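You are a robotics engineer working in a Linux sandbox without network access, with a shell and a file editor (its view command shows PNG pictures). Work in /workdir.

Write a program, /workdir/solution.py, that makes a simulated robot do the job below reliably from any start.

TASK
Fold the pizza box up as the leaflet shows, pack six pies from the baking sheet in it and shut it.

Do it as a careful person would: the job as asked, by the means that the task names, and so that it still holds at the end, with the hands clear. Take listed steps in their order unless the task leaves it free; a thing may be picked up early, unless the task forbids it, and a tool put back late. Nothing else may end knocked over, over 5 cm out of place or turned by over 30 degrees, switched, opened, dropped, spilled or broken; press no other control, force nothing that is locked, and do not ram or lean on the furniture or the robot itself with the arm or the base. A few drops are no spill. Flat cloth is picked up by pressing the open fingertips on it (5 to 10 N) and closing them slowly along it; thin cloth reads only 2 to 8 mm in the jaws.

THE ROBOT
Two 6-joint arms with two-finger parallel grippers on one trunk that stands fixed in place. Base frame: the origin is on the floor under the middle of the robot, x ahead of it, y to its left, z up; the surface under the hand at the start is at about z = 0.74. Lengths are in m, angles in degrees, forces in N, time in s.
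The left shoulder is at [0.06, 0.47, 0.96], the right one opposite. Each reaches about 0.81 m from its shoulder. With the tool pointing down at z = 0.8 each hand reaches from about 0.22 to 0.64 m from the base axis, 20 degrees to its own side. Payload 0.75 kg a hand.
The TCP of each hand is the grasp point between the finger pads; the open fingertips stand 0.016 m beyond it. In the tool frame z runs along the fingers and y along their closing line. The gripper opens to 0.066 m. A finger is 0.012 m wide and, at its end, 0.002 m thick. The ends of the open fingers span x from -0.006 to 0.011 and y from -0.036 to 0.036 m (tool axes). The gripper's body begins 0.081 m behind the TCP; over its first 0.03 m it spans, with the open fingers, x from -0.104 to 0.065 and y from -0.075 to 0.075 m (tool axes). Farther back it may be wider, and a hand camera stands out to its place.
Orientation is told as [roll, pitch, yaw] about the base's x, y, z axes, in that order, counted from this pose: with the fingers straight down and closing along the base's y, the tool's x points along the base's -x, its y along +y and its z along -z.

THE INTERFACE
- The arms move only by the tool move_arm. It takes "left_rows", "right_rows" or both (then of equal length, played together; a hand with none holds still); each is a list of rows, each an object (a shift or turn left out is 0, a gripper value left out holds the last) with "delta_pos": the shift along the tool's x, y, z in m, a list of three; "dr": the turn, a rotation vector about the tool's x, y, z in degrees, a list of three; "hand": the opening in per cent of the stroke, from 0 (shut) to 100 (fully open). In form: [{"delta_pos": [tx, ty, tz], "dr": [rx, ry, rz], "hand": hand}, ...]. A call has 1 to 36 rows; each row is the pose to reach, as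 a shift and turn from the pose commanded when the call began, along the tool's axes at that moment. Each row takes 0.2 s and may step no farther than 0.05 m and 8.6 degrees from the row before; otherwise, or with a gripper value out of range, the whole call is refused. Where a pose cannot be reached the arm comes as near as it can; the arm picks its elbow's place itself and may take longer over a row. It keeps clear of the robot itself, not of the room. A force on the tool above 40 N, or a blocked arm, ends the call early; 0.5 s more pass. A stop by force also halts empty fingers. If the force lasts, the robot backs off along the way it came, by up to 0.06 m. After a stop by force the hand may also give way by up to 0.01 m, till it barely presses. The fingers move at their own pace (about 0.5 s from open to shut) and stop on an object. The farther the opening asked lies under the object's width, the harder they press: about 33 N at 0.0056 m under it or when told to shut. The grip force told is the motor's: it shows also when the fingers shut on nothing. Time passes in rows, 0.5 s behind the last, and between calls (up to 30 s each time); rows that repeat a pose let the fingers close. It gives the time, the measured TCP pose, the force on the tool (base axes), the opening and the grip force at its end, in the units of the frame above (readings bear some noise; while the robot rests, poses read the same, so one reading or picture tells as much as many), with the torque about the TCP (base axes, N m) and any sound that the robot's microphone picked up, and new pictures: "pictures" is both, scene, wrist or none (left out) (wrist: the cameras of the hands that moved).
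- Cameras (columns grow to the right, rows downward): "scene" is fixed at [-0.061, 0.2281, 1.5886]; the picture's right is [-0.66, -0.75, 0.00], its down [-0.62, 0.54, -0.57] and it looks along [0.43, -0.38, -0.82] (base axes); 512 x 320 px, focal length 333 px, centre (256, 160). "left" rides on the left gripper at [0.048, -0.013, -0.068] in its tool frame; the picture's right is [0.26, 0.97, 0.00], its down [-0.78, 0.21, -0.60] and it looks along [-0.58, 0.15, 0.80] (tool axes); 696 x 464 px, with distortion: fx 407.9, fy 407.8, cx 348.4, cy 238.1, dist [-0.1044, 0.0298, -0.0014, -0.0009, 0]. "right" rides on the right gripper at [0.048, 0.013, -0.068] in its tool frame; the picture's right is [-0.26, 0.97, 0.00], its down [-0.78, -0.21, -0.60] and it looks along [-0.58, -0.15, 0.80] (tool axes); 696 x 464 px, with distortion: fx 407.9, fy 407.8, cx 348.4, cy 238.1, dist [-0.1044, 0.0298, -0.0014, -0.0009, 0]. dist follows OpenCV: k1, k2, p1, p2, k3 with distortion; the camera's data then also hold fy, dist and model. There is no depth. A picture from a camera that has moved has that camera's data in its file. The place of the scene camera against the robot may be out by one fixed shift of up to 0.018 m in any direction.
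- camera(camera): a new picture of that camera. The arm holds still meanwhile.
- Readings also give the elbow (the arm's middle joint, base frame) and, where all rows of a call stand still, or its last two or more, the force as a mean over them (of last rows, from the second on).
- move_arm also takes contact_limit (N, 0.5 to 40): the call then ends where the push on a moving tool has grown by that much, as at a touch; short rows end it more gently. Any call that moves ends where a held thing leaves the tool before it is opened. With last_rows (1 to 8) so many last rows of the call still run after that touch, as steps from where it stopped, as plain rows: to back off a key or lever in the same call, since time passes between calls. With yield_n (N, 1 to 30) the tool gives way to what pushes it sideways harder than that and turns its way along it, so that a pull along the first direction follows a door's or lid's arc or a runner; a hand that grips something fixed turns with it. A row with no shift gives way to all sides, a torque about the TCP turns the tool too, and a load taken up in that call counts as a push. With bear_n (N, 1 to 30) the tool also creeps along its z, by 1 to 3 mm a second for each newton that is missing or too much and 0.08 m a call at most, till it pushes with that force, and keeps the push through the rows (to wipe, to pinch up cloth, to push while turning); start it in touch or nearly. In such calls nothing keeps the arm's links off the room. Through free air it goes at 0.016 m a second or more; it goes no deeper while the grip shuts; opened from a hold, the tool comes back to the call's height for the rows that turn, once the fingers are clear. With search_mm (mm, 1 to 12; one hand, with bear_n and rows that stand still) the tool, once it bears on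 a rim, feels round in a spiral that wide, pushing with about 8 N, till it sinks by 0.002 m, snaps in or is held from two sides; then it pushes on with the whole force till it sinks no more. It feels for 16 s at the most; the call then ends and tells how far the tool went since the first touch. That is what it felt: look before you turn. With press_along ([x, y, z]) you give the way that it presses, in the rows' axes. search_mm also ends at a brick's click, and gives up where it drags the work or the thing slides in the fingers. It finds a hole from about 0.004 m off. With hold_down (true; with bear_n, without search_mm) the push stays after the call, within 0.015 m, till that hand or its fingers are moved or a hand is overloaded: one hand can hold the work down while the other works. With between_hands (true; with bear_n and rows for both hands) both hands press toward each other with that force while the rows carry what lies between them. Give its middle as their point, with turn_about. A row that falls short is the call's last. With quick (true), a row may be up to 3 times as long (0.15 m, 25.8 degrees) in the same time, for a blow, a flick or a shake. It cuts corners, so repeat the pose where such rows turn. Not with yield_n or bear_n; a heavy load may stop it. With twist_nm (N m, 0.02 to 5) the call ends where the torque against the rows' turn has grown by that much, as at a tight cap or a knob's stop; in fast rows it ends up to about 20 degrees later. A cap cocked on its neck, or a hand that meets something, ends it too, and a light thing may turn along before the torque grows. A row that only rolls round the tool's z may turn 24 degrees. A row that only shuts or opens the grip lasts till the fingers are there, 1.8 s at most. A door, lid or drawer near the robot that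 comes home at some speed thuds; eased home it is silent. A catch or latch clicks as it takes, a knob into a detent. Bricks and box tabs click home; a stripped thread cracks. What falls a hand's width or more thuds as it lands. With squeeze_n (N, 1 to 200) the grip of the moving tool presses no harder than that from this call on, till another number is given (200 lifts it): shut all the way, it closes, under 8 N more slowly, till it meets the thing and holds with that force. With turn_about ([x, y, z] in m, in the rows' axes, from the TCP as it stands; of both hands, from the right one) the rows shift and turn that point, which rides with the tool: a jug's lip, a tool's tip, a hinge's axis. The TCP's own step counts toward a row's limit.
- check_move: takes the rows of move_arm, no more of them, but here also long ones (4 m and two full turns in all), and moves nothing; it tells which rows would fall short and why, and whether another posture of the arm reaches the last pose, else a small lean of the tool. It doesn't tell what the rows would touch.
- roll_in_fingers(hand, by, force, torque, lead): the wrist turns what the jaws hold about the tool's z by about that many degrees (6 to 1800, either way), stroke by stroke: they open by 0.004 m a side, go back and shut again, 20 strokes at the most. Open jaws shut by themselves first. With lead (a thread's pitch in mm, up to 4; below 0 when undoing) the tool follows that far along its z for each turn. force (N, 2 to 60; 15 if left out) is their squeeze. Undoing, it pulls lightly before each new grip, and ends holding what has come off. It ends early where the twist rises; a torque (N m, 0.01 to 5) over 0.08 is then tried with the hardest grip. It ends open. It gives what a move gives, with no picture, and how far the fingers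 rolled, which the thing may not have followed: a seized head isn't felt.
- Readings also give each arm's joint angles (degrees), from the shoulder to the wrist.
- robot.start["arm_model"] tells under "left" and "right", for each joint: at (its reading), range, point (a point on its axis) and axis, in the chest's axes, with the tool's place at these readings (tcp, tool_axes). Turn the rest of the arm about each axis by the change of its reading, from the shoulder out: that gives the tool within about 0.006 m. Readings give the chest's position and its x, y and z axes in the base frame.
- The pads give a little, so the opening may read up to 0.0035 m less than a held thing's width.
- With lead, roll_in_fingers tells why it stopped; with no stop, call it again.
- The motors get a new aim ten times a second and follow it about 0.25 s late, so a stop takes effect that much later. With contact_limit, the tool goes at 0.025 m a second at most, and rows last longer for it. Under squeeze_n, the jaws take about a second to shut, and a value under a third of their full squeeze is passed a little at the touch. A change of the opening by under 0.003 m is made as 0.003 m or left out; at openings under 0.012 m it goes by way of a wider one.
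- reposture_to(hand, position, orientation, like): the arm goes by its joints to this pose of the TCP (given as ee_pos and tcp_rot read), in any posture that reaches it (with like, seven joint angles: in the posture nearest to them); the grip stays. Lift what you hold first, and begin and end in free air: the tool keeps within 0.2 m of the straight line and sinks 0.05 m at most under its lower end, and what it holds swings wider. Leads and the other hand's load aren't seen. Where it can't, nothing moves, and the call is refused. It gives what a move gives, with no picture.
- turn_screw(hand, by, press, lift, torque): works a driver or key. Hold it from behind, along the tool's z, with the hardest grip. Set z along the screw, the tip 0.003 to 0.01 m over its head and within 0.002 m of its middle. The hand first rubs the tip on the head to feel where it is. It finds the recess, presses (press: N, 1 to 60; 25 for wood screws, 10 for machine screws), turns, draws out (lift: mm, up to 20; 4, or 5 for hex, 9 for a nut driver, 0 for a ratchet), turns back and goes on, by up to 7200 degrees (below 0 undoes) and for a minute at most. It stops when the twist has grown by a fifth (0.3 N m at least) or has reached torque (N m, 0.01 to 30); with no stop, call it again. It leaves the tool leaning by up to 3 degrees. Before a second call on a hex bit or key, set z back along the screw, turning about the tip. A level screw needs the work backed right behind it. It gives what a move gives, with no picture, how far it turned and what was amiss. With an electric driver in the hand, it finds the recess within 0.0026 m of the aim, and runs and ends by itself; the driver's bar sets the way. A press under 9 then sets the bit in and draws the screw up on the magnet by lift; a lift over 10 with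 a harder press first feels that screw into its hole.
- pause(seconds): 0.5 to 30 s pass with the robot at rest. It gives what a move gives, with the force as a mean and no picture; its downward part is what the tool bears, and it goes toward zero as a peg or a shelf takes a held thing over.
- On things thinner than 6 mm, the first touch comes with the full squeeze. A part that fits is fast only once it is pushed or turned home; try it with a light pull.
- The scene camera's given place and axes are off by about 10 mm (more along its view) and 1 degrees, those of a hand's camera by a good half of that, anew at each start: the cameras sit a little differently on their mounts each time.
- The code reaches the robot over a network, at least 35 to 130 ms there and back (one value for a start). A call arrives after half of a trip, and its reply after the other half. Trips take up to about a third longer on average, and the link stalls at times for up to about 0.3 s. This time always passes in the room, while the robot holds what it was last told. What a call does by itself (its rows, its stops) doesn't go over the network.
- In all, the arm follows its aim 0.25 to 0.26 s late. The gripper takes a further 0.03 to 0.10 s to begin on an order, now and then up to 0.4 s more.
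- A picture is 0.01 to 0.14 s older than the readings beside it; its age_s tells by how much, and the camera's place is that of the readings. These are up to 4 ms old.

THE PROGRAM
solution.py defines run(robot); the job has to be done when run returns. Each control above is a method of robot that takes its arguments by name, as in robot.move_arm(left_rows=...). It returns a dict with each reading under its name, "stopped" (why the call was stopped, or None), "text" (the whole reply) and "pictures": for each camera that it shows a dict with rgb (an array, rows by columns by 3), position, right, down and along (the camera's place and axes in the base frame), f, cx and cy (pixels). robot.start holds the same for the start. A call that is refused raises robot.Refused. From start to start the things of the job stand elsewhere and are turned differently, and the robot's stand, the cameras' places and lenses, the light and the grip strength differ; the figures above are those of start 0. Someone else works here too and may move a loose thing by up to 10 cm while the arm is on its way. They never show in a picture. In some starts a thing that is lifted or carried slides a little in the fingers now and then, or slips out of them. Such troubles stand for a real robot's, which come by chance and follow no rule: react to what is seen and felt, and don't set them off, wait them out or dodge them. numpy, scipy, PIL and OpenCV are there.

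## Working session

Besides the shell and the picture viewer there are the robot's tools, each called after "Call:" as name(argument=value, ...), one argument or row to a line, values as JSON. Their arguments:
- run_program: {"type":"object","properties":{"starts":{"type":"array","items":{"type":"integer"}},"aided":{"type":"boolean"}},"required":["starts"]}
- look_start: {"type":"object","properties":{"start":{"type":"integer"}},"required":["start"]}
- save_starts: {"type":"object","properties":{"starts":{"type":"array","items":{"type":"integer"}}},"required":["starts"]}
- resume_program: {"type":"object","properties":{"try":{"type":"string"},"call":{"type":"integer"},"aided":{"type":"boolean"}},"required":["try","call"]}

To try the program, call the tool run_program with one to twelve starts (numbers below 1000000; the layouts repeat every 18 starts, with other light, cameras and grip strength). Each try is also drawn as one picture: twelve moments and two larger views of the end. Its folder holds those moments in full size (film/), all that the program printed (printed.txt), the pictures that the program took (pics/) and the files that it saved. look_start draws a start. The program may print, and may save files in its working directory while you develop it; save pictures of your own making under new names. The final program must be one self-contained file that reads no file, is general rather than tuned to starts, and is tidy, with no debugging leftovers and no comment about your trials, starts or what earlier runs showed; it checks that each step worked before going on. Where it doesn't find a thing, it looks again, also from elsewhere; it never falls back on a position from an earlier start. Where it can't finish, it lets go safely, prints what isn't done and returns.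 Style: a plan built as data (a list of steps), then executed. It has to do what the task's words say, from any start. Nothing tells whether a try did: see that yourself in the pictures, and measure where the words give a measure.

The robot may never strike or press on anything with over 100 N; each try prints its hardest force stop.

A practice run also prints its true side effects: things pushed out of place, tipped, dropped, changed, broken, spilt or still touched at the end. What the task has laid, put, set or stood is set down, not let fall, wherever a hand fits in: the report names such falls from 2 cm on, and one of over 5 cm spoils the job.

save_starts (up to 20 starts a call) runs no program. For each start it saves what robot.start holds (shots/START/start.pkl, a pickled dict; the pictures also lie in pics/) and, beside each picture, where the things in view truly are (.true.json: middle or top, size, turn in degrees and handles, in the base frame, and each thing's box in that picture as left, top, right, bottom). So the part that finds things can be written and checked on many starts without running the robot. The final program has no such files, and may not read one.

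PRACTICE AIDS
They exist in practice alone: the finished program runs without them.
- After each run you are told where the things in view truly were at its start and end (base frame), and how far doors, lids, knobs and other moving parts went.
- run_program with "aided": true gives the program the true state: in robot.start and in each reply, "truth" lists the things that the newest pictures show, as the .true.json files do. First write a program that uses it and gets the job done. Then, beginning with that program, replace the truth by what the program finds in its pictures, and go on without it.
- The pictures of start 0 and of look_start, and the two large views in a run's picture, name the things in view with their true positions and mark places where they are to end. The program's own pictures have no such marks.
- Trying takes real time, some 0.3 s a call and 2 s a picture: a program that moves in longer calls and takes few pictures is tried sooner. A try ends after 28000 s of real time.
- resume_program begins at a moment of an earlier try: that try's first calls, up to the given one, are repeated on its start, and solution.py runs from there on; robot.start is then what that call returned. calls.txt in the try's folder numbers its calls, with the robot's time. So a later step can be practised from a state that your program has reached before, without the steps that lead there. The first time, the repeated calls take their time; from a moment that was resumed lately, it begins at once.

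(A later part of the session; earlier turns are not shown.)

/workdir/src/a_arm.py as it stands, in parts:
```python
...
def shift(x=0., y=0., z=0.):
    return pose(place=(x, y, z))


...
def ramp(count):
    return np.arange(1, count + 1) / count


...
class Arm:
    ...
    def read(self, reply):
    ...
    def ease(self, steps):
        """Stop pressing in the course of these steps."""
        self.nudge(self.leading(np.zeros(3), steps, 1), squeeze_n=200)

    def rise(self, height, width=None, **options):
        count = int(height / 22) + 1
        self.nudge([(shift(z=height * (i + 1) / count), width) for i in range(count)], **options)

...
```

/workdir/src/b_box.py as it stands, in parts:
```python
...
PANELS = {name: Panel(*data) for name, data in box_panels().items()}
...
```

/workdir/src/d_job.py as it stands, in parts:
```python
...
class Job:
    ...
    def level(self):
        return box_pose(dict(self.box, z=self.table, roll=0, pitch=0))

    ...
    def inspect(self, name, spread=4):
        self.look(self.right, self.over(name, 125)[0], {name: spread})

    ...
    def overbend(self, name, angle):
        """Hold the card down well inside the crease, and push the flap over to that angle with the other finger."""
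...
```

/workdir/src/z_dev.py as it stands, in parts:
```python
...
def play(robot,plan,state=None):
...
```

```bash
cd /workdir; cat src/d_job.py
```

```text
# ------------------------------------------------------------------ the job

ON_TABLE = dict(z=1.5, roll=.3, pitch=.3)
CREASES = {     # where a flap is pinched along its crease, and the way the camera looks meanwhile
    'far side': (60, Y), 'near side': (70, Y), 'lip': (0, X), 'top': (0, X), 'front': (0, X), 'flap': (0, X), 'far wing': (0, -Y), 'near wing': (0, -Y)}

ROLL = [        # angles of front wall, top and inner wall; the outer fingertip's distance from the crease; the push
    (67, 95, 6, 30, 3), (81, 93, 6, 15, 4), (93, 88, 7, 6, 5), (92, 93, 30, 4, 9), (92, 94, 55, 2, 9), (91, 93, 75, 1, 9),
    (91, 91, 86, 0, 9)]


def astride(C, sign, inset, height, lean, width=STROKE):
    """The hand with one fingertip so far short of C's origin, and the other one out along C's x."""
    return C @ shift(-inset, 0, height) @ turn(Y, -lean) @ shift(width / 2) @ turn(Z, 90 * sign) @ DOWN


class Job:
    def __init__(self, robot):
        self.robot, self.left, self.right = robot, Arm(robot, 'left'), Arm(robot, 'right')
        self.box = self.table = None

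    # -------------------------------------------------------------- looking

    def survey(self):
        """Find the blank, and with it how the arms and their cameras truly stand."""
        self.left.swing(PARK['left'])
        for _ in range(3):
            series = []
            for arm in (self.right, self.left):
                series.append([])
                for place in SURVEY[arm.side]:
                    arm.swing(hand_at(*place))
                    series[-1].append(View(arm, arm.shoot()))
                arm.swing(PARK[arm.side])
            self.box = calibrate(series)
            if self.box:
                self.table = self.box['z']
                return
        raise Trouble('the blank was not found')

    def locate(self, views, hinges):
        """Fit the box to the pictures, starting from what is known. Gives the share of its lines that fit, and the box."""
        known = dict(self.box, z=self.table, roll=0, pitch=0)
        hinges = {**{name: 8 for name in list(PANELS)[1:] if abs(known[name]) > 8}, **hinges}
        spread, results = dict(x=10, y=10, yaw=3, **hinges), []
        rough = climb(views, known, spread)
        for start in [rough] + [climb(views, dict(rough, x=rough['x'] + x, y=rough['y'] + y), dict(spread, x=1, y=1))
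                                for x, y in ((0, 8), (0, -8), (8, 0), (-8, 0))]:
            box, share, _ = fit(views, start, start, dict(spread, **ON_TABLE))
            results.append((share + 2 * np.mean([view.overlap(box) for view in views]), share, box))
        _, share, box = max(results, key=lambda result: result[0])
        return share, dict(box, **{name: max(box[name], 0.) for name in hinges if 'ear' not in name})

    def look(self, arm, T, hinges={}):
        """Bring the box's place and its angles up to date with a picture from T."""
        arm.swing(T)
        view = View(arm, arm.shoot())
        share, self.box = self.locate([view], hinges)
        report(self, view, self.box, share, hinges)     # DEV

    def level(self):
        return box_pose(dict(self.box, z=self.table, roll=0, pitch=0))

    def overview(self, end, hinges={}):
        """Look along the box toward its front (end 1) or its back (-1)."""
        self.look(self.right, self.level() @ hand_at(0, -20 * end, 165, 90 * end), hinges)

    def crease(self, name, along=0.):
        """A frame on the table under a crease of a panel lying flat: x points out over the flap."""
        panel = PANELS[name]
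        F = frames(dict(self.box, z=self.table, roll=0, pitch=0))[panel.parent]
        out = F[:3, :3] @ panel.out
        return shift(*carry(F, panel.middle + along * panel.axis - 1.5 * Z)) @ turn(Z, np.degrees(np.arctan2(out[1], out[0])))

    def edge(self, name):
        """How far out and how high the end of a flap stands from its crease."""
        if name == 'front':
            return self.profile(name, 'top', 1.5) + [1.5, -1.5]
        end = 'lip' if name == 'top' else name
        return self.profile(name, end, PANELS[end].length, 0) - [0, 1.5]

    def profile(self, crease, name, along, face=-1.5, **angles):
        """How far out from a crease and how high a point of a panel is, so far along its outer face."""
        panel, F = PANELS[name], frames(dict(self.box, z=self.table, roll=0, pitch=0, **angles))[name]
        return carry(inv(self.crease(crease)) @ F, panel.middle + panel.out * along + face * Z)[[0, 2]]

    # -------------------------------------------------------------- folding with one hand

    def over(self, name, height, lean=0., inset=7., width=STROKE):
        """The right hand open above a flap, one fingertip inside the crease; and which finger that is."""
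        along, way = CREASES[name]
        C = self.crease(name, along)
        sign = np.sign(C[:3, 1] @ box_pose(self.box)[:3, :3] @ way)
        return astride(C, sign, inset, height, lean, width), sign

    def inspect(self, name, spread=4):
        self.look(self.right, self.over(name, 125)[0], {name: spread})

    def bent(self, name, angle, held=False):
        """Note that a crease has been bent that far: it keeps about six tenths of it."""
        self.box[name] = max(self.box[name], .6 * angle - 9 * (not held))

    def pry(self, name):
        """Hold the card down inside the crease, pinch the flap's end lightly, and roll the hand over the fingertip."""
        arm, C, sign = self.right, self.crease(name), self.over(name, 0)[1]
        (out, high), axis, inward, start = self.edge(name), C[:3, 1], -C[:3, 0], self.box[name]
        lean, roll = -1.7 if high < 6 else 0, min(52, 86 - start)
        squeeze, give = (5, 8) if name == 'top' else (10, 0)    # a harder pinch would break the top's other crease
        clear = max(out + 4, self.profile(name, 'lip', 47)[0] - 3 if name == 'front' else 0)
        inset = min(9, STROKE - clear)
        width, shut = inset + clear, inset + out - 18
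        arm.travel([self.over(name, height, lean, inset - aside, width)[0]
                    for height, aside in ((110, 5), (60, 5), (22, 2))], width)
        arm.settle(self.over(name, 6, lean, inset, width)[0], width, step=8, within=1.5)
        arm.press(21, 3 * inward)
        show(self, name, 'press')     # DEV
        arm.bear(21, [(shift(*(clear - out) / 2 * min(t, 1) * inward), shut) for t in 2 * ramp(8)], 3 * inward,
                 squeeze_n=squeeze + .5)
        show(self, name, 'close')     # DEV
        for before, after, more in ((0, 22, 0), (22, 38, 1), (38, roll, 1)):
            steps = [(about(arm.finger(sign), axis, (before - after) * t), None) for t in ramp(int(after - before) // 4 + 1)]
            if not arm.bear(21 + 3 * more, steps, 3 * inward, squeeze_n=squeeze + 2 * more):
                break
            if VERBOSE > 100: show(self, name, 'r')     # DEV
            if arm.width < shut + 2 and start < 12:
                break
            self.bent(name, start + after - give)
        else:
            if start > 9:
                arm.read(self.robot.pause(seconds=10))
                self.bent(name, start + roll - give, True)
        show(self, name, 'roll')     # DEV
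        arm.pivot(17, sign, Z, 0, min(arm.width + 10, STROKE))
        arm.ease([(shift(z=6 * t), None) for t in ramp(3)])
        arm.rise(100)

    def overbend(self, name, angle):
        """Hold the card down well inside the crease, and push the flap over to that angle with the other finger."""
        arm, C, sign = self.right, self.crease(name), self.over(name, 0)[1]
        out, lean = self.edge(name)[0], 42
        inset = min(STROKE - out - 5, .86 * norm(self.edge(name)))
        width, angle = min(inset + out + 8, STROKE), min(angle, 75 + 2 * inset)
        arm.travel([self.over(name, height, 0, inset, width)[0] for height in (100, 60, 22)], width)
        arm.settle(self.over(name, 6, 2, inset, width)[0], width, step=8)
        arm.press(17)
        show(self, name, 'press')     # DEV
        arm.pivot(17, sign, -C[:3, 1], 10, inset + 6)
        arm.pivot(17, sign, -C[:3, 1], lean - 12)
        show(self, name, 'lean')     # DEV
        for _ in range(4):
            out, _, high = carry(inv(C), arm.finger(-sign)) - 1.5 * Z
            slant = np.radians(180 - angle - 9 * (name == 'top'))
            gap = (out * np.sin(slant) + high * np.cos(slant) - 1.5) / np.sin(slant + np.radians(lean))
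            if gap < 1.5 or arm.width < 12:
                break
            arm.pivot(17, sign, Z, 0, max(arm.width - np.clip(gap, 3.2, 13), 8))
            show(self, name, 'over')     # DEV
        arm.read(self.robot.pause(seconds=12))
        self.bent(name, angle, True)
        arm.pivot(17, sign, Z, 0, inset + 12)
        arm.pivot(17, sign, C[:3, 1], lean - 8)
        show(self, name, 'back')     # DEV
        arm.ease([(shift(z=8 * t), None) for t in ramp(3)])
        arm.rise(90)

    def raise_flap(self, name, goal):
        """Bend a flap up from flat till it keeps that angle."""
        for _ in range(8):
            self.inspect(name)
            if self.box[name] >= goal:
                return
            self.pry(name) if self.box[name] < 41 else self.overbend(name, goal / .6 + 6)
        raise Trouble(f'the {name} does not stay up')

    def gripping(self, name, point, lift=0.):
        """The right hand coming down on a standing panel, its fingertips at a point of it."""
        F = frames(self.box)[name]
        across = F[:3, 2]
        down = unit(across * across[2] - Z)
        T = pose(np.c_[np.cross(across, down), across, down], carry(F, point) - lift * down)
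        return T if T[1, 0] < 0 else T @ turn(Z, 180)

    def square(self, name):
        """Set a side upright between the fingers."""
        arm, spot = self.right, np.array([120 * np.sign(PANELS[name].middle[0]), 40, 0])
        out, self.box[name] = self.crease(name)[:3, 0], 94
        arm.travel([shift(*8 * out) @ self.gripping(name, spot, lift) for lift in (70, 0)], 40)
        arm.travel([self.gripping(name, spot)] * 4, 0, squeeze_n=200)
        show(self, name, 'square')     # DEV
        arm.nudge([(shift(), 24)] * 3)
        arm.rise(70)
        self.box[name] = 88
        show(self, name, 'free')     # DEV

    def move_box(self, x, y, yaw):
        """Take the box by its far side and set it square at that place."""
        arm = self.right
        for _ in range(3):
            if np.hypot(self.box['x'] - x, self.box['y'] - y) < 10 and abs(self.box['yaw'] - yaw) < 3:
                return
            spot = (128, -40, 0)
            arm.travel([self.gripping('far side', spot, 60), self.gripping('far side', spot)], 44)
            arm.nudge([(shift(), 0)] * 4, squeeze_n=200)
            goal = dict(self.box, x=x, y=y, yaw=yaw)
            motion = box_pose(goal) @ inv(box_pose(self.box))
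            arm.travel([motion @ arm.pose], step=15, angle=3)
            self.box = goal
            arm.nudge([(shift(), 30)] * 3)
            arm.rise(70)
            self.inspect('far side')
        raise Trouble('the box does not move to its place')

    def fold_ear(self, name):
        """Hold the base down with one fingertip in the corner, and sweep the ear in with the other finger."""
        arm, panel = self.right, PANELS[name]
        sx, sy = np.sign(panel.middle[:2])
        self.overview(sy)
        for _ in range(3):
            C = self.level() @ shift(87 * sx - 3 * (sx < 0), 86 * sy) @ turn(Z, 90 * sy - 47 * sx * sy)
            arm.travel([astride(C, -sy, 0, height, 3) for height in (110, 55, 22)], STROKE)
            arm.settle(astride(C, -sy, 0, 6, 3), STROKE, step=8)
            arm.press(19)
            show(self, name, 'press')     # DEV
            for angle, width in ((17, 52), (30, 34), (43, 20), (0, 8)):
                arm.pivot(19, -sy, sx * sy * Z, angle, width)
            show(self, name, 'turn')     # DEV
            arm.read(self.robot.pause(seconds=10))
            arm.pivot(19, -sy, Z, 0, 50)
            show(self, name, 'open')     # DEV
            arm.ease([(shift(z=8 * t), None) for t in ramp(3)])
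            arm.rise(100)
            self.box[name] = 72
            self.overview(sy, {name: 8})
            if self.box[name] > 55:
                return
        raise Trouble(f'the {name} does not stay in')

    def roll_over(self):
        """Press the inner wall over the ears with one fingertip, then pinch the double wall till its tabs click."""
        arm, C, sign = self.right, self.crease('front'), self.over('front', 0)[1]
        before = np.array([self.box['front'], self.box['top'], self.box['lip'], 54])

        def stop(stage, force, lift=0.):
            out, high = self.profile('front', 'lip', 25, **dict(zip(('front', 'top', 'lip'), stage)))
            width = min(stage[3] - out, STROKE)
            return astride(C, sign, -out - 1, high + lift, 0, width), width, C[:3, :3] @ [0, 0, -force]

        arm.travel([stop(before, 0, 40)[0]], stop(before, 0)[1])
        arm.settle(stop(before, 0, 10)[0])
        for *after, force in ROLL:
            arm.follow([stop(before + (after - before) * t, force) for t in ramp(6)], step=5, squeeze_n=200)
            show(self, 'front', 'roll')     # DEV
            before = np.array(after)
        arm.nudge([(shift(), 0)] * 5)
        show(self, 'front', 'shut')     # DEV
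```

```bash
cd /workdir; cat src/b_box.py; cat src/c_cal.py
```

```text
# ------------------------------------------------------------------ the box
# Box frame: on the table under the middle of the base, x to the far side, y to the front.

def mirrored(half):
    return half + [(-x, y) for x, y in half[::-1]]


def box_panels():
    """name: (parent, way outward, distance of the crease, outline in the flat blank)"""
    panels = {
        'base': (None, Y, 0, mirrored([(101.6, 106.6), (101.6, -106.6)])),
        'front': ('base', Y, 106.6, mirrored([(102, 157.7), (102, 106.6)])),
        'top': ('front', Y, 157.7, mirrored([(98, 164.6), (98, 157.7)])),
        'lip': ('top', Y, 164.6, mirrored([(95, 212), (98, 164.6)])),
        'back': ('base', -Y, 106.6, mirrored([(102, -106.6), (102, -157.3)])),
        'lid': ('back', -Y, 157.3, mirrored([(97, -157.3), (97, -360.2)])),
        'flap': ('lid', -Y, 360.2, mirrored([(92, -360.2), (81, -402.5)]))}
    side = [(101.6, 103.3), (152.5, 103.3), (152.5, -103.3), (101.6, -103.3)]
    ear = [(104.5, 161), (141.5, 161), (150.8, 141), (150.8, 103.3), (104.5, 103.3)]
    wing = [(97, -164), (115, -174), (129, -190), (140.5, -211), (140.5, -337.5), (97, -352.5)]
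    for name, s in (('far', 1), ('near', -1)):
        panels[name + ' side'] = ('base', s * X, 101.6, np.array(side) * [s, 1])
        panels[name + ' front ear'] = (name + ' side', Y, 103.3, np.array(ear) * [s, 1])
        panels[name + ' back ear'] = (name + ' side', -Y, 103.3, np.array(ear) * [s, -1])
        panels[name + ' wing'] = ('lid', s * X, 97, np.array(wing) * [s, 1])
    return panels


class Panel:
    """A stiff piece of the card, with points along its cut edges and along its crease."""

    def __init__(self, parent, out, at, outline):
        self.parent, self.out, self.at, self.axis = parent, out, at, np.cross(out, Z)
        corners = np.c_[outline, np.zeros(len(outline))]
        self.corners, self.length = corners, (corners @ out).max() - at
        ends = np.roll(corners, -1, 0)
        self.normals = unit(np.cross(ends - corners, Z))
        self.normals *= np.sign(((corners - corners.mean(0)) * self.normals).sum(1))[:, None]
        crease = (corners @ self.axis)[abs(corners @ out - at) < .1] if parent else [0]
        self.middle = out * at + self.axis * np.mean(crease)
        spots = np.arange(min(crease) + 8, max(crease) - 7, 11)[:, None] * self.axis + out * at
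        self.marks = spots + 1.5 * Z if self.length > 10 else []
        rim = [(a + (b - a) * t, n) for a, b, n in zip(corners, ends, self.normals)
               for t in np.linspace(0, 1, int(norm(b - a) / 7) + 1)[1:-1]]
        self.rim, self.outward = np.array(rim).transpose(1, 0, 2)

    def holds(self, points, margin=0.):
        return ((points @ self.normals.T - (self.corners * self.normals).sum(1)) < margin).all(-1)


PANELS = {name: Panel(*data) for name, data in box_panels().items()}
PANELS['base'].marks = np.array([(s * x, 99.8, .5) for s in (1, -1) for x in range(43, 70, 6)])     # the slots
RIM, BACKED, MARK, FOLD = range(4)      # a cut edge against the room, one against card, a dark line, an inner corner
PLACE = ['x', 'y', 'z', 'roll', 'pitch', 'yaw']
for _name, _panel in PANELS.items():
    _joined = np.any([other.holds(_panel.rim + .5 * _panel.outward) for other in PANELS.values()], 0)
    _panel.rim, _panel.outward = _panel.rim[~_joined], _panel.outward[~_joined]


def flat_box(x, y, yaw, z=740.):
    return dict(dict.fromkeys(PLACE + list(PANELS)[1:], 0.), x=x, y=y, z=z, yaw=yaw)


def box_pose(box):
    return pose(rot(Z, box['yaw']) @ rot(Y, box['pitch']) @ rot(X, box['roll']), (box['x'], box['y'], box['z']))


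def frames(box):
    """For each panel the map from the flat blank (z from the card's middle) to the room."""
    result = {'base': box_pose(box) @ shift(z=1.5)}
    for name, panel in PANELS.items():
        if panel.parent:
            R, point = rot(panel.axis, box[name]), panel.out * panel.at
            result[name] = result[panel.parent] @ pose(R, point - R @ point)
    return result


# ------------------------------------------------------------------ seeing

def sample(image, pixels, order=1, outside=0.):
    return map_coordinates(image, [pixels[..., 1], pixels[..., 0]], order=order, cval=outside)


def finger_corners(width, height):
    """Corners of the two fingers, so far above their tips, in the hand's frame."""
    xs, ys = (-5 - .338 * height, 4.9 + .208 * height), (.09 * height, 1.9 + .426 * height)
    return np.array([[(x, s * (width / 2 + y), -height) for x in xs for y in ys] for s in (1, -1)])


def clipped(polygon, near=25.):
    """What lies in front of the camera of a polygon in its frame."""
    if polygon[:, 2].min() > near:
        return polygon
    result = []
    for a, b in zip(polygon, np.roll(polygon, -1, 0)):
        if a[2] > near:
            result.append(a)
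        if (a[2] > near) != (b[2] > near):
            result.append(a + (b - a) * (near - a[2]) / (b[2] - a[2]))
    return np.array(result)


class View:
    """A hand camera's picture without distortion, sorted into card, pie, background and hidden."""

    def __init__(self, arm, shot):
        self.arm, self.q, self.width = arm, arm.q.copy(), arm.width
        self.K = np.array([[shot['f'], 0, shot['cx']], [0, shot.get('fy', shot['f']), shot['cy']], [0, 0, 1.]])
        rgb = cv2.undistort(shot['rgb'], self.K, np.array(shot.get('dist', np.zeros(5)), float))
        self.rgb = rgb.astype(np.float32)
        self.grey = self.rgb.mean(2)
        soft = cv2.GaussianBlur(self.rgb, (0, 0), 1.)
        bright = soft.max(2)
        grain = cv2.blur(abs(self.grey - cv2.GaussianBlur(self.grey, (0, 0), 3)), (15, 15))
        table = ((grain > .03 * (cv2.blur(self.grey, (15, 15)) + 30)) & (bright > 60)
                 & (soft[..., 0] - soft[..., 2] < .2 * (soft[..., 0] + soft[..., 2] + 20)))
        if table.mean() > .08:
            arm.white = np.median(soft[table], 0) / np.median(soft[table], 0).mean()
        R, G, B = np.moveaxis(soft / arm.white, 2, 0).astype(np.float32)
        self.brown = np.minimum(G - B, .75 * (R - B))
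        tint = self.brown / (G + B + 20)
        self.pie = cv2.morphologyEx(((tint > .36) & (R > G)).astype(np.uint8), cv2.MORPH_OPEN, np.ones((5, 5)))
        self.card = (tint > .085) & (R > G) & (bright > 35)
        level = np.median(bright[self.card]) if self.card.sum() > 100 else 150
        dark = ((bright < .42 * level) & (tint < .085)).astype(np.uint8)
        hidden = cv2.morphologyEx(dark, cv2.MORPH_OPEN, np.ones((15, 15))) | self.pie
        for finger in np.concatenate([finger_corners(self.width, h) for h in (0, 55)], 1):
            outline = cv2.convexHull(self.pixels(carry(inv(arm.mount), finger)).astype(np.int32))
            cv2.fillConvexPoly(hidden, outline, 1)
        self.hidden = cv2.dilate(hidden, np.ones((9, 9)))
        votes = np.where(self.hidden, 0, np.where(self.card, 1., -1.)).astype(np.float32)
        self.votes = cv2.resize(votes, None, fx=.25, fy=.25, interpolation=cv2.INTER_AREA)
        self.locate()

    def locate(self):
        self.pose = self.arm.forward(self.q + self.arm.offsets) @ self.arm.mount
        self.back = inv(self.pose)

    def pixels(self, points):
        return (points / np.maximum(points[..., 2:], 1)) @ self.K[:2].T

    def project(self, points):
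        return self.pixels(carry(self.back, points))

    def onto(self, pixels, height):
        """Where the rays through pixels meet the level plane at that height."""
        rays = np.c_[pixels, np.ones(len(pixels))] @ (self.pose[:3, :3] @ inv(self.K)).T
        return self.pose[:3, 3] + rays * (height - self.pose[2, 3]) / np.minimum(rays[:, 2:], -1e-3)

    def overlap(self, box):
        """How well the box's silhouette covers the card in the picture: 1 at best."""
        mask = np.zeros(self.votes.shape, np.uint8)
        for name, F in frames(box).items():
            polygon = clipped(carry(self.back @ F, PANELS[name].corners))
            if len(polygon):
                cv2.fillConvexPoly(mask, np.round(self.pixels(polygon) * 4 - 6).astype(np.int32), 1, shift=4)
        return self.votes[mask > 0].sum() / (self.votes.clip(0).sum() + 1)

    def edges(self, box):
        """The box's lines in view: their panels, points in the blank, pixels, normals and kinds."""
        F, eye, parts = frames(box), self.pose[:3, 3], []
        for name, panel in PANELS.items():
            spot = carry(inv(F[name]), eye)
            face = np.sign(spot[2]) * np.where(((spot - panel.rim) * panel.outward).sum(1, keepdims=True) > 0, -1.5, 1.5)
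            parts.append((name, panel.rim + face * Z, panel.outward, panel.outward * 3 + 2 * face * Z, RIM))
            if spot[2] > 0 and len(panel.marks):
                across = np.tile(panel.out, (len(panel.marks), 1))
                if name == 'base' or abs(box[name]) < 20 and name != 'lip':
                    parts.append((name, panel.marks, across, across, MARK))
                elif 20 <= box[name] < 110 and spot[2] > 50 and carry(inv(F[panel.parent]), eye)[2] > 50:
                    parts.append((name, panel.marks + (across + .7 * Z) * box[name] / 65, across, across, FOLD))
        names, kinds = (np.concatenate([[part[k]] * len(part[1]) for part in parts]) for k in (0, 4))
        flat = np.vstack([part[1] for part in parts])
        points = np.vstack([carry(F[part[0]], part[1]) for part in parts])
        ways = np.vstack([np.cross(part[2], Z) @ F[part[0]][:3, :3].T for part in parts])
        across = unit(np.cross(ways, points - eye))
        across *= np.sign((np.vstack([part[3] @ F[part[0]][:3, :3].T for part in parts]) * across).sum(1))[:, None]
        seen = carry(self.back, points)[:, 2] > 40
        for name, panel in PANELS.items():
            start, end = carry(inv(F[name]), eye), carry(inv(F[name]), points + 2.5 * across)
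            t = start[2] / np.where(start[2] == end[:, 2], 1e-9, start[2] - end[:, 2])
            hit = (t > 0) & panel.holds(start + (end - start) * t[:, None], 1.) & (names != name)
            seen &= ~(hit & (t < 1))
            kinds[hit & (kinds == RIM)] = BACKED
        pixels = self.project(points)
        normals = unit(self.project(points + ways) - pixels)[:, ::-1] * [1, -1]
        normals *= np.sign(((self.project(points + across) - pixels) * normals).sum(1, keepdims=True))
        seen &= sample(self.hidden, pixels, 0, 1) == 0
        return names[seen], flat[seen], pixels[seen], normals[seen], kinds[seen]

    def matches(self, box, reach):
        """Pair the box's lines with lines in the picture within so many pixels of them."""
        names, flat, pixels, normals, kinds = self.edges(box)
        steps = np.arange(-reach - 4, reach + 4.1, .5)
        spots = (pixels[:, None, None] + steps[:, None, None] * normals[:, None, None]
                 + np.arange(-3, 4, 2)[:, None] * (normals[:, ::-1] * [1, -1])[:, None, None])
        free = sample(self.hidden, spots[:, :, 1], 0, 1) == 0
        brown, grey = sample(self.brown, spots).mean(2), np.log(sample(self.grey, spots).mean(2) + 10)
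        fall = -gaussian_filter1d(brown, 2.5, axis=1, order=1) / (brown.max(1, keepdims=True, initial=0) + 8)
        ridge = gaussian_filter1d(grey, 4, axis=1, order=2)
        step = abs(gaussian_filter1d(grey, 3, axis=1, order=1))
        signal = np.select([kinds[:, None] == kind for kind in (RIM, MARK, FOLD)], [fall / .03, ridge / .0012, step / .012])
        signal = np.where(minimum_filter1d(free, 13, axis=1), signal, 0)
        rows, best = np.arange(len(pixels)), signal[:, 7:-7].argmax(1) + 7
        before, peak, after = (signal[rows, best + k] for k in (-1, 0, 1))
        sought = (kinds != BACKED) & free[:, len(steps) // 2 - 8:len(steps) // 2 + 9].all(1)
        found = sought & (peak > 1) & (peak >= before) & (peak >= after) & (np.minimum(before, after) > 0)
        off = steps[best] + .25 * (before - after) / np.minimum(before + after - 2 * peak, -1e-9)
        return names[found], flat[found], (pixels + off[:, None] * normals)[found], normals[found], sought.sum()


def climb(views, box, spread, fine=.06):
    """Shift and bend the box, within about spread, till its silhouette covers the card best."""
    def score(b):
        return sum(view.overlap(b) for view in views) - 2e-4 * sum(((b[k] - box[k]) / s) ** 2 for k, s in spread.items())
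    best, top, step = box, score(box), 1.
    while step > fine:
        before = top
        for key, size in spread.items():
            for sign in (1, -1):
                trial = dict(best, **{key: best[key] + sign * step * size})
                value = score(trial)
                if value > top:
                    best, top = trial, value
                    break
        step *= 1 if top > before + 1e-4 else .5
    return best


def fit(views, box, prior, spread, reaches=(12, 6, 3, 3)):
    """Lay the box's edges on those in the pictures. Gives the box, the share that fits and the covariance."""
    keys, sizes = list(spread), np.array(list(spread.values()))
    middle = np.array([prior[k] for k in keys])
    for reach in reaches:
        pairs = [view.matches(box, reach) for view in views]

        def misses(values):
            F, result = frames(dict(box, **dict(zip(keys, values)))), []
            for view, (names, flat, pixels, normals, _) in zip(views, pairs):
                points = flat.copy()
                for name in set(names):
                    points[names == name] = carry(F[name], flat[names == name])
                result.append(((view.project(points) - pixels) * normals).sum(1))
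            return np.concatenate(result)

        def residuals(values):
            scale = max(reach / 4, .8)
            far = misses(values) / scale
            return np.r_[np.sign(far) * np.sqrt(np.log1p(far ** 2)) * .7, (values - middle) / sizes]

        result = least_squares(residuals, [box[k] for k in keys], x_scale=sizes, max_nfev=12)
        box = dict(box, **dict(zip(keys, result.x)))
    share = (abs(misses(result.x)) < 1.8).sum() / (sum(pair[4] for pair in pairs) + 5)
    return box, share, inv(result.jac.T @ result.jac)


def search(view, box, xs, ys, yaws):
    """The places on a grid where the box covers the card best."""
    trials = [dict(box, x=x, y=y, yaw=yaw) for x in xs for y in ys for yaw in yaws]
    return sorted(trials, key=view.overlap)[:-4:-1]


# ------------------------------------------------------------------ calibration

PARK = {'left': hand_at(300, 330, 980), 'right': hand_at(300, -620, 980)}
SURVEY = {'right': [(320, -330, 1050, 90, 30, -20), (280, -545, 970, 100, -10, -30), (360, -585, 950, 105, -10, -20),
                    (370, -150, 1020, -20, 30, 5), (340, -130, 1010, -20, -10, -20), (300, -130, 975, -85, 15, 25),
                    (315, -130, 940, -90, -5, 20)],
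          'left': [(345, 20, 1000, -125, 20, 25), (335, 150, 905, -95, -10, 25), (275, -45, 960, -95, 5, 30),
                   (395, 140, 935, -75, 0, -35), (340, 85, 905, -50, -30, -35), (355, 50, 1060, 0, 30, -35)]}
LOOSE = dict(x=25, y=25, z=12, roll=2.5, pitch=2.5, yaw=4)


def finger_lines(width):
    """Points on the edges that outline the fingers for their camera, and a second point along each edge."""
    points = [(start + (end - start) * t, start + (end - start) * (t + .01))
              for low, high in zip(finger_corners(width, 0), finger_corners(width, 26))
              for start, end, ts in ((low[0], high[0], np.linspace(.08, 1, 10)), (low[3], high[3], np.linspace(.08, .7, 8)),
                                     (low[0], low[2], np.linspace(.2, 1, 6)))
              for t in ts]
    return np.array(points).transpose(1, 0, 2)


def finger_misses(view, mount, pixels, normals):
    return ((view.pixels(carry(inv(mount), finger_lines(view.width)[0])) - pixels) * normals).sum(1)


def find_fingers(views):
    """Set the camera's mount by the fingers' outline, and give that outline: pixels and normals."""
    view, arm = views[0], views[0].arm
    grey = np.mean([v.grey for v in views], 0)
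    points, ahead = finger_lines(view.width)
    inside = np.repeat([[-3.5, s * (view.width / 2 + 3), -12] for s in (1, -1)], len(points) // 2, 0)

    def outline(mount):
        pixels, further, inner = (view.pixels(carry(inv(mount), p)) for p in (points, ahead, inside))
        normals = unit(further - pixels)[:, ::-1] * [1, -1]
        return pixels, normals * np.sign(((pixels - inner) * normals).sum(1))[:, None]

    grid = np.stack(np.meshgrid(np.arange(-16., 17), np.arange(-16., 17), np.arange(-21, 22, 1.5)), -1).reshape(-1, 3)
    pixels, normals = view.pixels(carry(inv(arm.mount), points) - grid[:, None]), outline(arm.mount)[1]
    soft = np.log(cv2.GaussianBlur(grey, (0, 0), 2) + 20)
    contrast = np.minimum(sample(soft, pixels + 4 * normals, 0) - sample(soft, pixels - 4 * normals, 0), .6)
    given, change = arm.mount, np.r_[0, 0, 0, grid[contrast.mean(1).argmax()]]
    for reach in (12, 6, 3):
        pixels, normals = outline(given @ twist(change))
        steps = np.arange(-reach - 3, reach + 3.1, .25)
        profile = sample(cv2.GaussianBlur(grey, (0, 0), .7), pixels[:, None] + steps[:, None] * normals[:, None]) + 30
        rise = gaussian_filter1d(profile, 4, axis=1, order=1) / gaussian_filter1d(profile, 16, axis=1) ** .5
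        pixels = pixels + steps[12 + rise[:, 12:-12].argmax(1), None] * normals
        change = least_squares(lambda c: np.r_[finger_misses(view, given @ twist(c), pixels, normals),
                                               c / [1, 1, 1, 15, 15, 15]], change, loss='soft_l1').x
    arm.mount = given @ twist(change)
    return pixels, normals


def calibrate(series):
    """Find the joints' offsets and the cameras' mounts from pictures of the flat blank. Gives the blank, or None."""
    arms, sights = [views[0].arm for views in series], []
    outlines = [find_fingers(views) for views in series]
    box = flat_box(380, -280, 0)
    grid = np.arange(-160, 161, 32), np.arange(-224, 225, 32), np.arange(-40, 41, 8)
    for view in sum(series, []):
        view.locate()
        starts = search(view, box, box['x'] + grid[0], box['y'] + grid[1], box['yaw'] + grid[2])
        rough = max((climb([view], start, LOOSE) for start in starts), key=view.overlap)
        seen, share, doubt = fit([view], rough, rough, LOOSE)
        if share > .55:
            lever = np.eye(6)
            lever[:3, 3:] = np.cross(np.eye(3), box_pose(seen)[:3, 3] - carry(view.pose, 250 * Z)).T * np.radians(1)
            doubt = doubt + lever @ np.diag([1.2] * 3 + [.25] * 3) ** 2 @ lever.T
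            sights.append((view, box_pose(seen), inv(np.linalg.cholesky(doubt))))
            box = flat_box(seen['x'], seen['y'], seen['yaw'])
            grid = np.arange(-48, 49, 24), np.arange(-48, 49, 24), np.arange(-8, 9, 8)

    def unpack(values):
        return ({arm: (values[12 * i:12 * i + 6], arm.mount @ twist(values[12 * i + 6:12 * i + 12]))
                 for i, arm in enumerate(arms)}, flat_box(*values[-4:]))

    def misses(values):
        settings, blank = unpack(values)
        for view, seen, weight in sights:
            offsets, mount = settings[view.arm]
            due = view.pose @ inv(view.arm.forward(view.q + offsets) @ mount) @ box_pose(blank)
            yield weight @ np.r_[due[:3, 3] - seen[:3, 3], rotvec(due @ inv(seen))]

    def residuals(values):
        settings = unpack(values)[0]
        fingers = [finger_misses(views[0], settings[views[0].arm][1], *outline) / 2
                   for views, outline in zip(series, outlines)]
        prior = values[:-4] / np.tile([3] * 6 + [.6] * 3 + [3] * 3, len(arms))
        return np.concatenate([*misses(values), *fingers, prior, [(values[-1] - 740) / 8]])

    values = least_squares(residuals, np.r_[np.zeros(12 * len(arms)), box['x'], box['y'], box['yaw'], 740],
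                           loss='soft_l1', f_scale=1.5).x
    good = [sight[0].arm for sight, miss in zip(sights, misses(values)) if norm(miss) < 6]
    print('calibration', np.array([norm(miss) for miss in misses(values)]), values)     # DEV
    if any(good.count(views[0].arm) < len(views) - 2 for views in series):
        return None
    settings, box = unpack(values)
    for arm in arms:
        arm.offsets, arm.mount = settings[arm]
    return box
```

```bash
cd /workdir; cat src/z_dev.py; cat exp/e1.py; cat exp/e2.py; cat build.sh; cat dev/lib.py; cat dev/log.py; ls dev; ls runs | tail -8; cat dev/fake.py
```

```text
# ---- development only
import pickle, time
np.set_printoptions(suppress=True,linewidth=200,precision=1)
NAMES={'left side':'far side','right side':'near side','left front ear':'far front ear','right front ear':'near front ear','left back ear':'far back ear','right back ear':'near back ear','front wall':'front','wall top':'top','inner wall':'lip','back wall':'back','lid':'lid','lid flap':'flap','left lid wing':'far wing','right lid wing':'near wing'}
def truth(r):
    o={}
    for t in r.get('truth',[]):
        if t['name']=='pizza box': o.update(x=t['centre'][0]*1000,y=t['centre'][1]*1000,z=t['centre'][2]*1000-1.5,yaw=t['yaw']%360-180,tilt=t['tilt'])
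        elif 'now' in t: o[NAMES[t['name'][10:]]]=t['now']
    return o
SHOTS=[]
_shoot=Arm.shoot
def _logged(s,*a):
    shot=_shoot(s,*a)
    pickle.dump(dict(reply=s.reply,side=s.side,offsets=s.offsets,mount=s.mount,white=s.white,box=dict(JOB[0].box) if JOB and JOB[0].box else None),open('shot%03d.pkl'%len(SHOTS),'wb'));SHOTS.append(0)
    return shot
Arm.shoot=_logged
JOB=[];VERBOSE=0;QUIET=0;WATCH=[]
def report(job,view,box,share,hinges):
    t=truth(view.arm.reply)
    d=np.array([box[k]-t[k] for k in('x','y','z','yaw')]) if 'x' in t else ''
    if not QUIET or share<.5: print(f" look{len(SHOTS)-1} sh{share:.2f} ov{view.overlap(box):.2f} at {box['x']:.0f},{box['y']:.0f},{box['yaw']:.0f} err{d}",*[f"{k}={box[k]:.0f}/{t.get(k)}" for k in hinges])
def show(job,name,tag,A=None):
    A=A or job.right;t=truth(A.reply);b=dict(job.box,**{k:t[k] for k in('x','y') if k in t})
    keep=job.box;job.box=b;C=job.crease(name);job.box=keep
    T=inv(C)@A.pose;a,o=sorted((carry(inv(C),A.finger(s)) for s in(1,-1)),key=lambda p:p[0])
    print(f"   {tag} in {a[0]:.0f},{a[2]:.0f} out {o[0]:.0f},{o[2]:.0f} l{np.degrees(np.arctan2(T[0,2],-T[2,2])):.0f} F{A.force[0]:.0f},{A.force[1]:.0f},{A.force[2]:.0f} w{A.width:.0f} g{A.grip:.0f} d{b['x']-keep['x']:.0f},{b['y']-keep['y']:.0f},{t.get('yaw',0)-keep['yaw']:.0f} {'t%.0f '%t['tilt'] if t.get('tilt') else ''}a{t.get(name)}",*[f"{k}={t.get(k)}" for k in WATCH],(A.reply['stopped'] or '')[30:60])
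class Counted:
    def __init__(s,robot,n): s.robot,s.n,s.start,s.Refused=robot,n,robot.start,robot.Refused
    def __getattr__(s,k):
        def f(**a):
            s.n+=1;r=getattr(s.robot,k)(**a)
            known=('t:','left_','right_','chest','stops so far','left joints allow','right joints allow')
            notes=[l for l in r['text'].split('\n') if l and not l.startswith(known)]
            with open('log.pkl','ab') as o: pickle.dump(dict(n=s.n,call=k,args=a,notes=notes,reply={k:v for k,v in r.items() if k not in('pictures',)},cmd={A.side:A.command for A in (JOB[0].left,JOB[0].right)} if JOB else None),o)
            if notes and VERBOSE: print('   #',s.n,' | '.join(notes)[:VERBOSE])
            return r
        return f
def play(robot,plan,state=None):
    d=pickle.load(open(state,'rb')) if state else {'n':0}
    if state:
        robot.start.setdefault('arm_model',d['start']['arm_model']);robot.start['pictures']=d['start']['pictures']
    R=Counted(robot,d['n']);job=Job(R);JOB.append(job)
    if state:
        job.__dict__.update(d['job'])
        for A in (job.left,job.right): A.__dict__.update(d[A.side])
    for step,*args in plan:
        print('==',step if isinstance(step,str) else step.__name__,*args,'@',R.n)
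        f=getattr(job,step) if isinstance(step,str) else lambda *a:step(job,*a)
        try: f(*args)
        except Trouble as e: print('TROUBLE',e);break
        pickle.dump(dict(n=R.n,start=d.get('start',robot.start),job={k:v for k,v in job.__dict__.items() if k not in('robot','left','right')},
            **{A.side:{k:v for k,v in A.__dict__.items() if k!='robot'} for A in(job.left,job.right)}),open(f'state{R.n}.pkl','wb'))
    print('== end @',R.n)
def watch(job,*a): WATCH[:]=a
def fix(job):
    job.box.update({'far side':88,'near side':88,**{k:-12 for k in PANELS if 'ear' in k[-3:]}})
def side(job,name):
    job.inspect(name);job.overbend(name,145)
def run(robot):
    global VERBOSE,QUIET
    VERBOSE=50
    play(robot,[(side,'far side'),(side,'near side'),(fix,),('inspect','far side'),('move_box',407,-271,3),('fold_ear','far back ear'),('fold_ear','near back ear'),('fold_ear','far front ear'),('fold_ear','near front ear'),
      (watch,'top','lip'),('inspect','front'),('pry','front'),('inspect','front'),('pry','front'),('inspect','front'),('square','far side'),('square','near side'),('inspect','front'),(watch,'top','lip','far front ear','near front ear'),('roll_over',)],'/workdir/runs/044_start0/state227.pkl')
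import re
def probe(job):
    A=job.right;A.offsets=A.offsets*0
    def ok(T,w):
        up=shift(0,0,150)@T;base=A.forward(A.command)@inv(TIP);rows=[]
        for U in (up,T):
            D=inv(base)@U@inv(TIP);rows.append({'delta_pos':(D[:3,3]/1000).tolist(),'dr':rotvec(D).tolist(),'hand':w})
        r=job.robot.check_move(right_rows=rows);return 'short' not in r['text'],r['text']
    A.swing(hand_at(330,-290,900,45))
    print(ok(hand_at(240,-290,730,90),100)[1][:400],ok(hand_at(340,-290,730,90),100)[1][:200])
    for y,z,yaw,roll,w in ((-290,730,90,0,100),(-290,742,90,0,100),(-290,730,90,0,0),(-290,730,-90,0,100),(-500,730,-90,0,100),(-290,730,0,0,100),(-290,760,90,0,60),(-290,760,45,0,60),(-290,760,-45,0,60),(-150,730,70,0,100)):
        lo,hi=200,328
        for _ in range(6):
            m=(lo+hi)/2
            if ok(hand_at(m,y,z,yaw,0,roll),w)[0]: hi=m
            else: lo=m
        print(y,z,yaw,w,hi)
def run(robot):
    play(robot,[(probe,)],'/workdir/runs/019_start0/state67.pkl')
#!/bin/sh
# build.sh [experiment.py] : solution.py with the development helpers
cd /workdir; cat src/[a-y]_*.py src/z_dev.py "$@" > solution.py; python3 -c "import ast;ast.parse(open('solution.py').read())"
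import pickle,sys,glob,time,json
for f in sorted(glob.glob('/workdir/src/[a-y]_*.py')): exec(compile(open(f).read(),f,'exec'))
np.set_printoptions(suppress=True,linewidth=200,precision=1)
class Fake:
    def __init__(s,start): s.start=start
def draw(v,box,reach=3,scale=1):
    im=v.rgb.astype(np.uint8).copy();im[v.hidden>0]=(im[v.hidden>0]*.6+[0,30,60]).astype(np.uint8)
    im=cv2.resize(im,None,fx=scale,fy=scale,interpolation=cv2.INTER_AREA)
    n,f,p,nn,b=v.edges(box)
    for u,k in zip(p,b): cv2.circle(im,tuple(np.round(u*scale).astype(int).tolist()),1,[(0,0,255),(0,255,0),(255,0,255)][int(k)],-1)
    for u in v.matches(box,reach)[2]: im[int(round(u[1]*scale))%im.shape[0],int(round(u[0]*scale))%im.shape[1]]=(255,255,255)
    return im
def sheet(ims,name,cols=3):
    ims=list(ims)+[ims[0]*0]*(-len(ims)%cols)
    cv2.imwrite('/workdir/pics/'+name,np.vstack([np.hstack(ims[i:i+cols]) for i in range(0,len(ims),cols)])[...,::-1])
BP=np.load('/workdir/dev/boxposes.npy')*[1000,1000,1]
exec(open('/workdir/src/z_dev.py').read().split('SHOTS=')[0])
def load(run,idx=None,calibrated=True):
    st=int(run.split('start')[1])%18;r=Fake(pickle.load(open(f'/workdir/shots/{st}/start.pkl','rb')));arms={s:Arm(r,s) for s in('right','left')};V=[]
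    fs=sorted(glob.glob(f'/workdir/runs/{run}/shot*.pkl'))
    for f in (fs if idx is None else [fs[i] for i in idx]):
        d=pickle.load(open(f,'rb'));A=arms[d['side']];A.offsets,A.mount,A.white=d['offsets'],d['mount'],d['white'];A.read(d['reply'])
        v=View(A,d['reply']['pictures'][d['side']]);v.truth=truth(d['reply']);v.box=d['box'];V.append(v)
    return V
import pickle,sys,numpy as np
np.set_printoptions(suppress=True,linewidth=200,precision=1)
def calls(run):
    f=open(f'/workdir/runs/{run}/log.pkl','rb')
    while 1:
        try: yield pickle.load(f)
        except EOFError: return
if __name__=='__main__':
    a,b=(int(sys.argv[2]),int(sys.argv[3])) if len(sys.argv)>2 else (0,0);s=sys.argv[4] if len(sys.argv)>4 else 'right'
    for d in calls(sys.argv[1]):
        r=d['reply'];o={k:v for k,v in d['args'].items() if k in('bear_n','squeeze_n','contact_limit')}
        if a<=d['n']<=b: print(d['n'],d['call'][:4],len(d['args'].get(s+'_rows',[])),*[f'{k[0]}{v:.0f}' for k,v in o.items()],np.array(r[s+'_ee_pos'])*1000,np.array(r[s+'_tcp_rot']),'F',np.array(r[s+'_force']).round(),'w%.1f g%.0f'%(r[s+'_gripper_width']*1000,r[s+'_grip_force']),[n[:110] for n in d['notes']] or '')
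        elif not b and d['notes']: print(d['n'],[n[:140] for n in d['notes']])
L0.pkl
base0.py
base1.py
base2.py
boxposes.npy
cal0.pkl
cal2.pkl
cal7.pkl
design.py
fake.py
fing.py
fing2.py
flat.py
geo.py
hy.py
hy2.py
kin.py
lag.py
lay.py
lib.py
log.py
outl.py
t1.py
t2.py
top.py
vis0.py
vt.py
038_start0
039_start0
040_start0
041_start0
042_start0
043_start0
044_start0
045_start0
# kinematic stand-in: checks the code paths and the reach, with stored pictures
from lib import *
import sys
exec(open('/workdir/solution.py').read())
import os;os.makedirs('/tmp/fk',exist_ok=True);os.chdir('/tmp/fk')
class Robot:
    class Refused(Exception): pass
    def __init__(s):
        s.start=pickle.load(open('/workdir/shots/0/start.pkl','rb'));s.A={k:Arm(s,k) for k in('left','right')};s.r=dict(s.start,truth=[]);s.low=[]
    def put(s,side,T,w=None):
        A=s.A[side];q=A.inverse(T@TIP,A.q)
        if apart(A.forward(q),T@TIP)[0]>1 or (q<A.range[:,0]).any() or (q>A.range[:,1]).any() or q[2]<15: print('!! reach',side,T[:3,3],q)
        if abs(q-A.q).max()>25 and w!='j': print('!! jump',side,A.q,q)
        A.q=q;s.r=dict(s.r);s.r[side+'_ee_pos']=T[:3,3]/1000;s.r[side+'_tcp_rot']=Rot.from_matrix((T@DOWN)[:3,:3]).as_euler('xyz',degrees=True);s.r[side+'_joint angles']=np.insert(q,2,0)
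        if w is not None and w!='j': s.r[side+'_gripper_width']=max(w*.00066,.002)
    def move_arm(s,**a):
        for side in s.A:
            rows=a.get(side+'_rows',[]);assert len(rows)<=36;T=s.A[side].forward(s.A[side].q)@inv(TIP);P=np.eye(4)
            for r in rows:
                D=twist(np.r_[r['dr'],np.array(r['delta_pos'])*1000]);f,t=apart(P,D);assert f<50 and t<8.6,(f,t);P=D;s.put(side,T@D,r.get('hand'))
        return s.r
    def reposture_to(s,hand,position,orientation,like):
        s.A[hand].q=np.array(like)[JOINTS];s.put(hand,pose(Rot.from_euler('xyz',orientation,degrees=True).as_matrix(),np.array(position)*1000)@DOWN,'j');return s.r
    def pause(s,seconds): return s.r
def survey(s): s.box=flat_box(368,-277,-2);s.table=740
def look(s,arm,T,hinges={}): arm.swing(T)
Job.survey=survey;Job.look=look;show=show if len(sys.argv)>1 else lambda *a:0
if __name__=='__main__': run(Robot())
```

```bash
cd /workdir; python3 - <<'E'
s=open('src/d_job.py').read()
s=s.replace("""            arm.ease([(shift(z=8 * t), None) for t in ramp(3)])
            arm.rise(100)
            self.box[name] = 72
""","""            inward = self.level()[:3, :3] @ [-20 * sx, -3 * sy, 0]     # clear of the side, which would cling to the finger
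            arm.ease([(shift(z=12 * t), None) for t in ramp(3)] + [(shift(*12 * Z + inward * t), None) for t in ramp(3)])
            arm.rise(100)
            self.box[name] = 72
""")
s=s.replace("squeeze, give = (5, 8) if name == 'top' else (10, 0)    # a harder pinch would break the top's other crease",
"squeeze, give = {'top': (5, 8), 'front': (16, 0)}.get(name, (10, 0))    # a harder pinch would break the top's other crease")
open('src/d_job.py','w').write(s)
E
cat > exp/e1.py <<'E'
def fix(job):
    job.box.update({'far side':88,'near side':88,**{k:-12 for k in PANELS if 'ear' in k[-3:]}})
def side(job,name):
    job.inspect(name);job.overbend(name,145)
def run(robot):
    global VERBOSE,QUIET
    VERBOSE=50
    play(robot,[(side,'far side'),(side,'near side'),(fix,),('inspect','far side'),('move_box',407,-271,3),('fold_ear','far back ear'),('fold_ear','near back ear'),('fold_ear','far front ear'),('fold_ear','near front ear'),
      (watch,'top','lip'),('raise_flap','top',72),('inspect','front'),('pry','front'),('inspect','front'),('pry','front'),('inspect','front'),('square','far side'),('square','near side'),('inspect','front'),(watch,'top','lip','far front ear','near front ear'),('roll_over',)],'/workdir/runs/026_start0/state148.pkl')
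E
./build.sh exp/e1.py; cd dev; python3 fake.py | tail -30; ls ../runs/026_start0/*.pkl | head -30
```

```text
== side far side @ 148
== side near side @ 162
== fix @ 178
== inspect far side @ 178
== move_box 407 -271 3 @ 179
== fold_ear far back ear @ 185
== fold_ear near back ear @ 201
== fold_ear far front ear @ 217
== fold_ear near front ear @ 233
== watch top lip @ 249
== raise_flap top 72 @ 249
TROUBLE the top does not stay up
== end @ 345
../runs/026_start0/log.pkl
../runs/026_start0/shot000.pkl
../runs/026_start0/shot001.pkl
../runs/026_start0/shot002.pkl
../runs/026_start0/shot003.pkl
../runs/026_start0/shot004.pkl
../runs/026_start0/shot005.pkl
../runs/026_start0/shot006.pkl
../runs/026_start0/shot007.pkl
../runs/026_start0/shot008.pkl
../runs/026_start0/shot009.pkl
../runs/026_start0/shot010.pkl
../runs/026_start0/shot011.pkl
../runs/026_start0/shot012.pkl
../runs/026_start0/shot013.pkl
../runs/026_start0/shot014.pkl
../runs/026_start0/shot015.pkl
../runs/026_start0/shot016.pkl
../runs/026_start0/shot017.pkl
../runs/026_start0/shot018.pkl
../runs/026_start0/shot019.pkl
../runs/026_start0/state148.pkl
../runs/026_start0/state204.pkl
../runs/026_start0/state224.pkl
```

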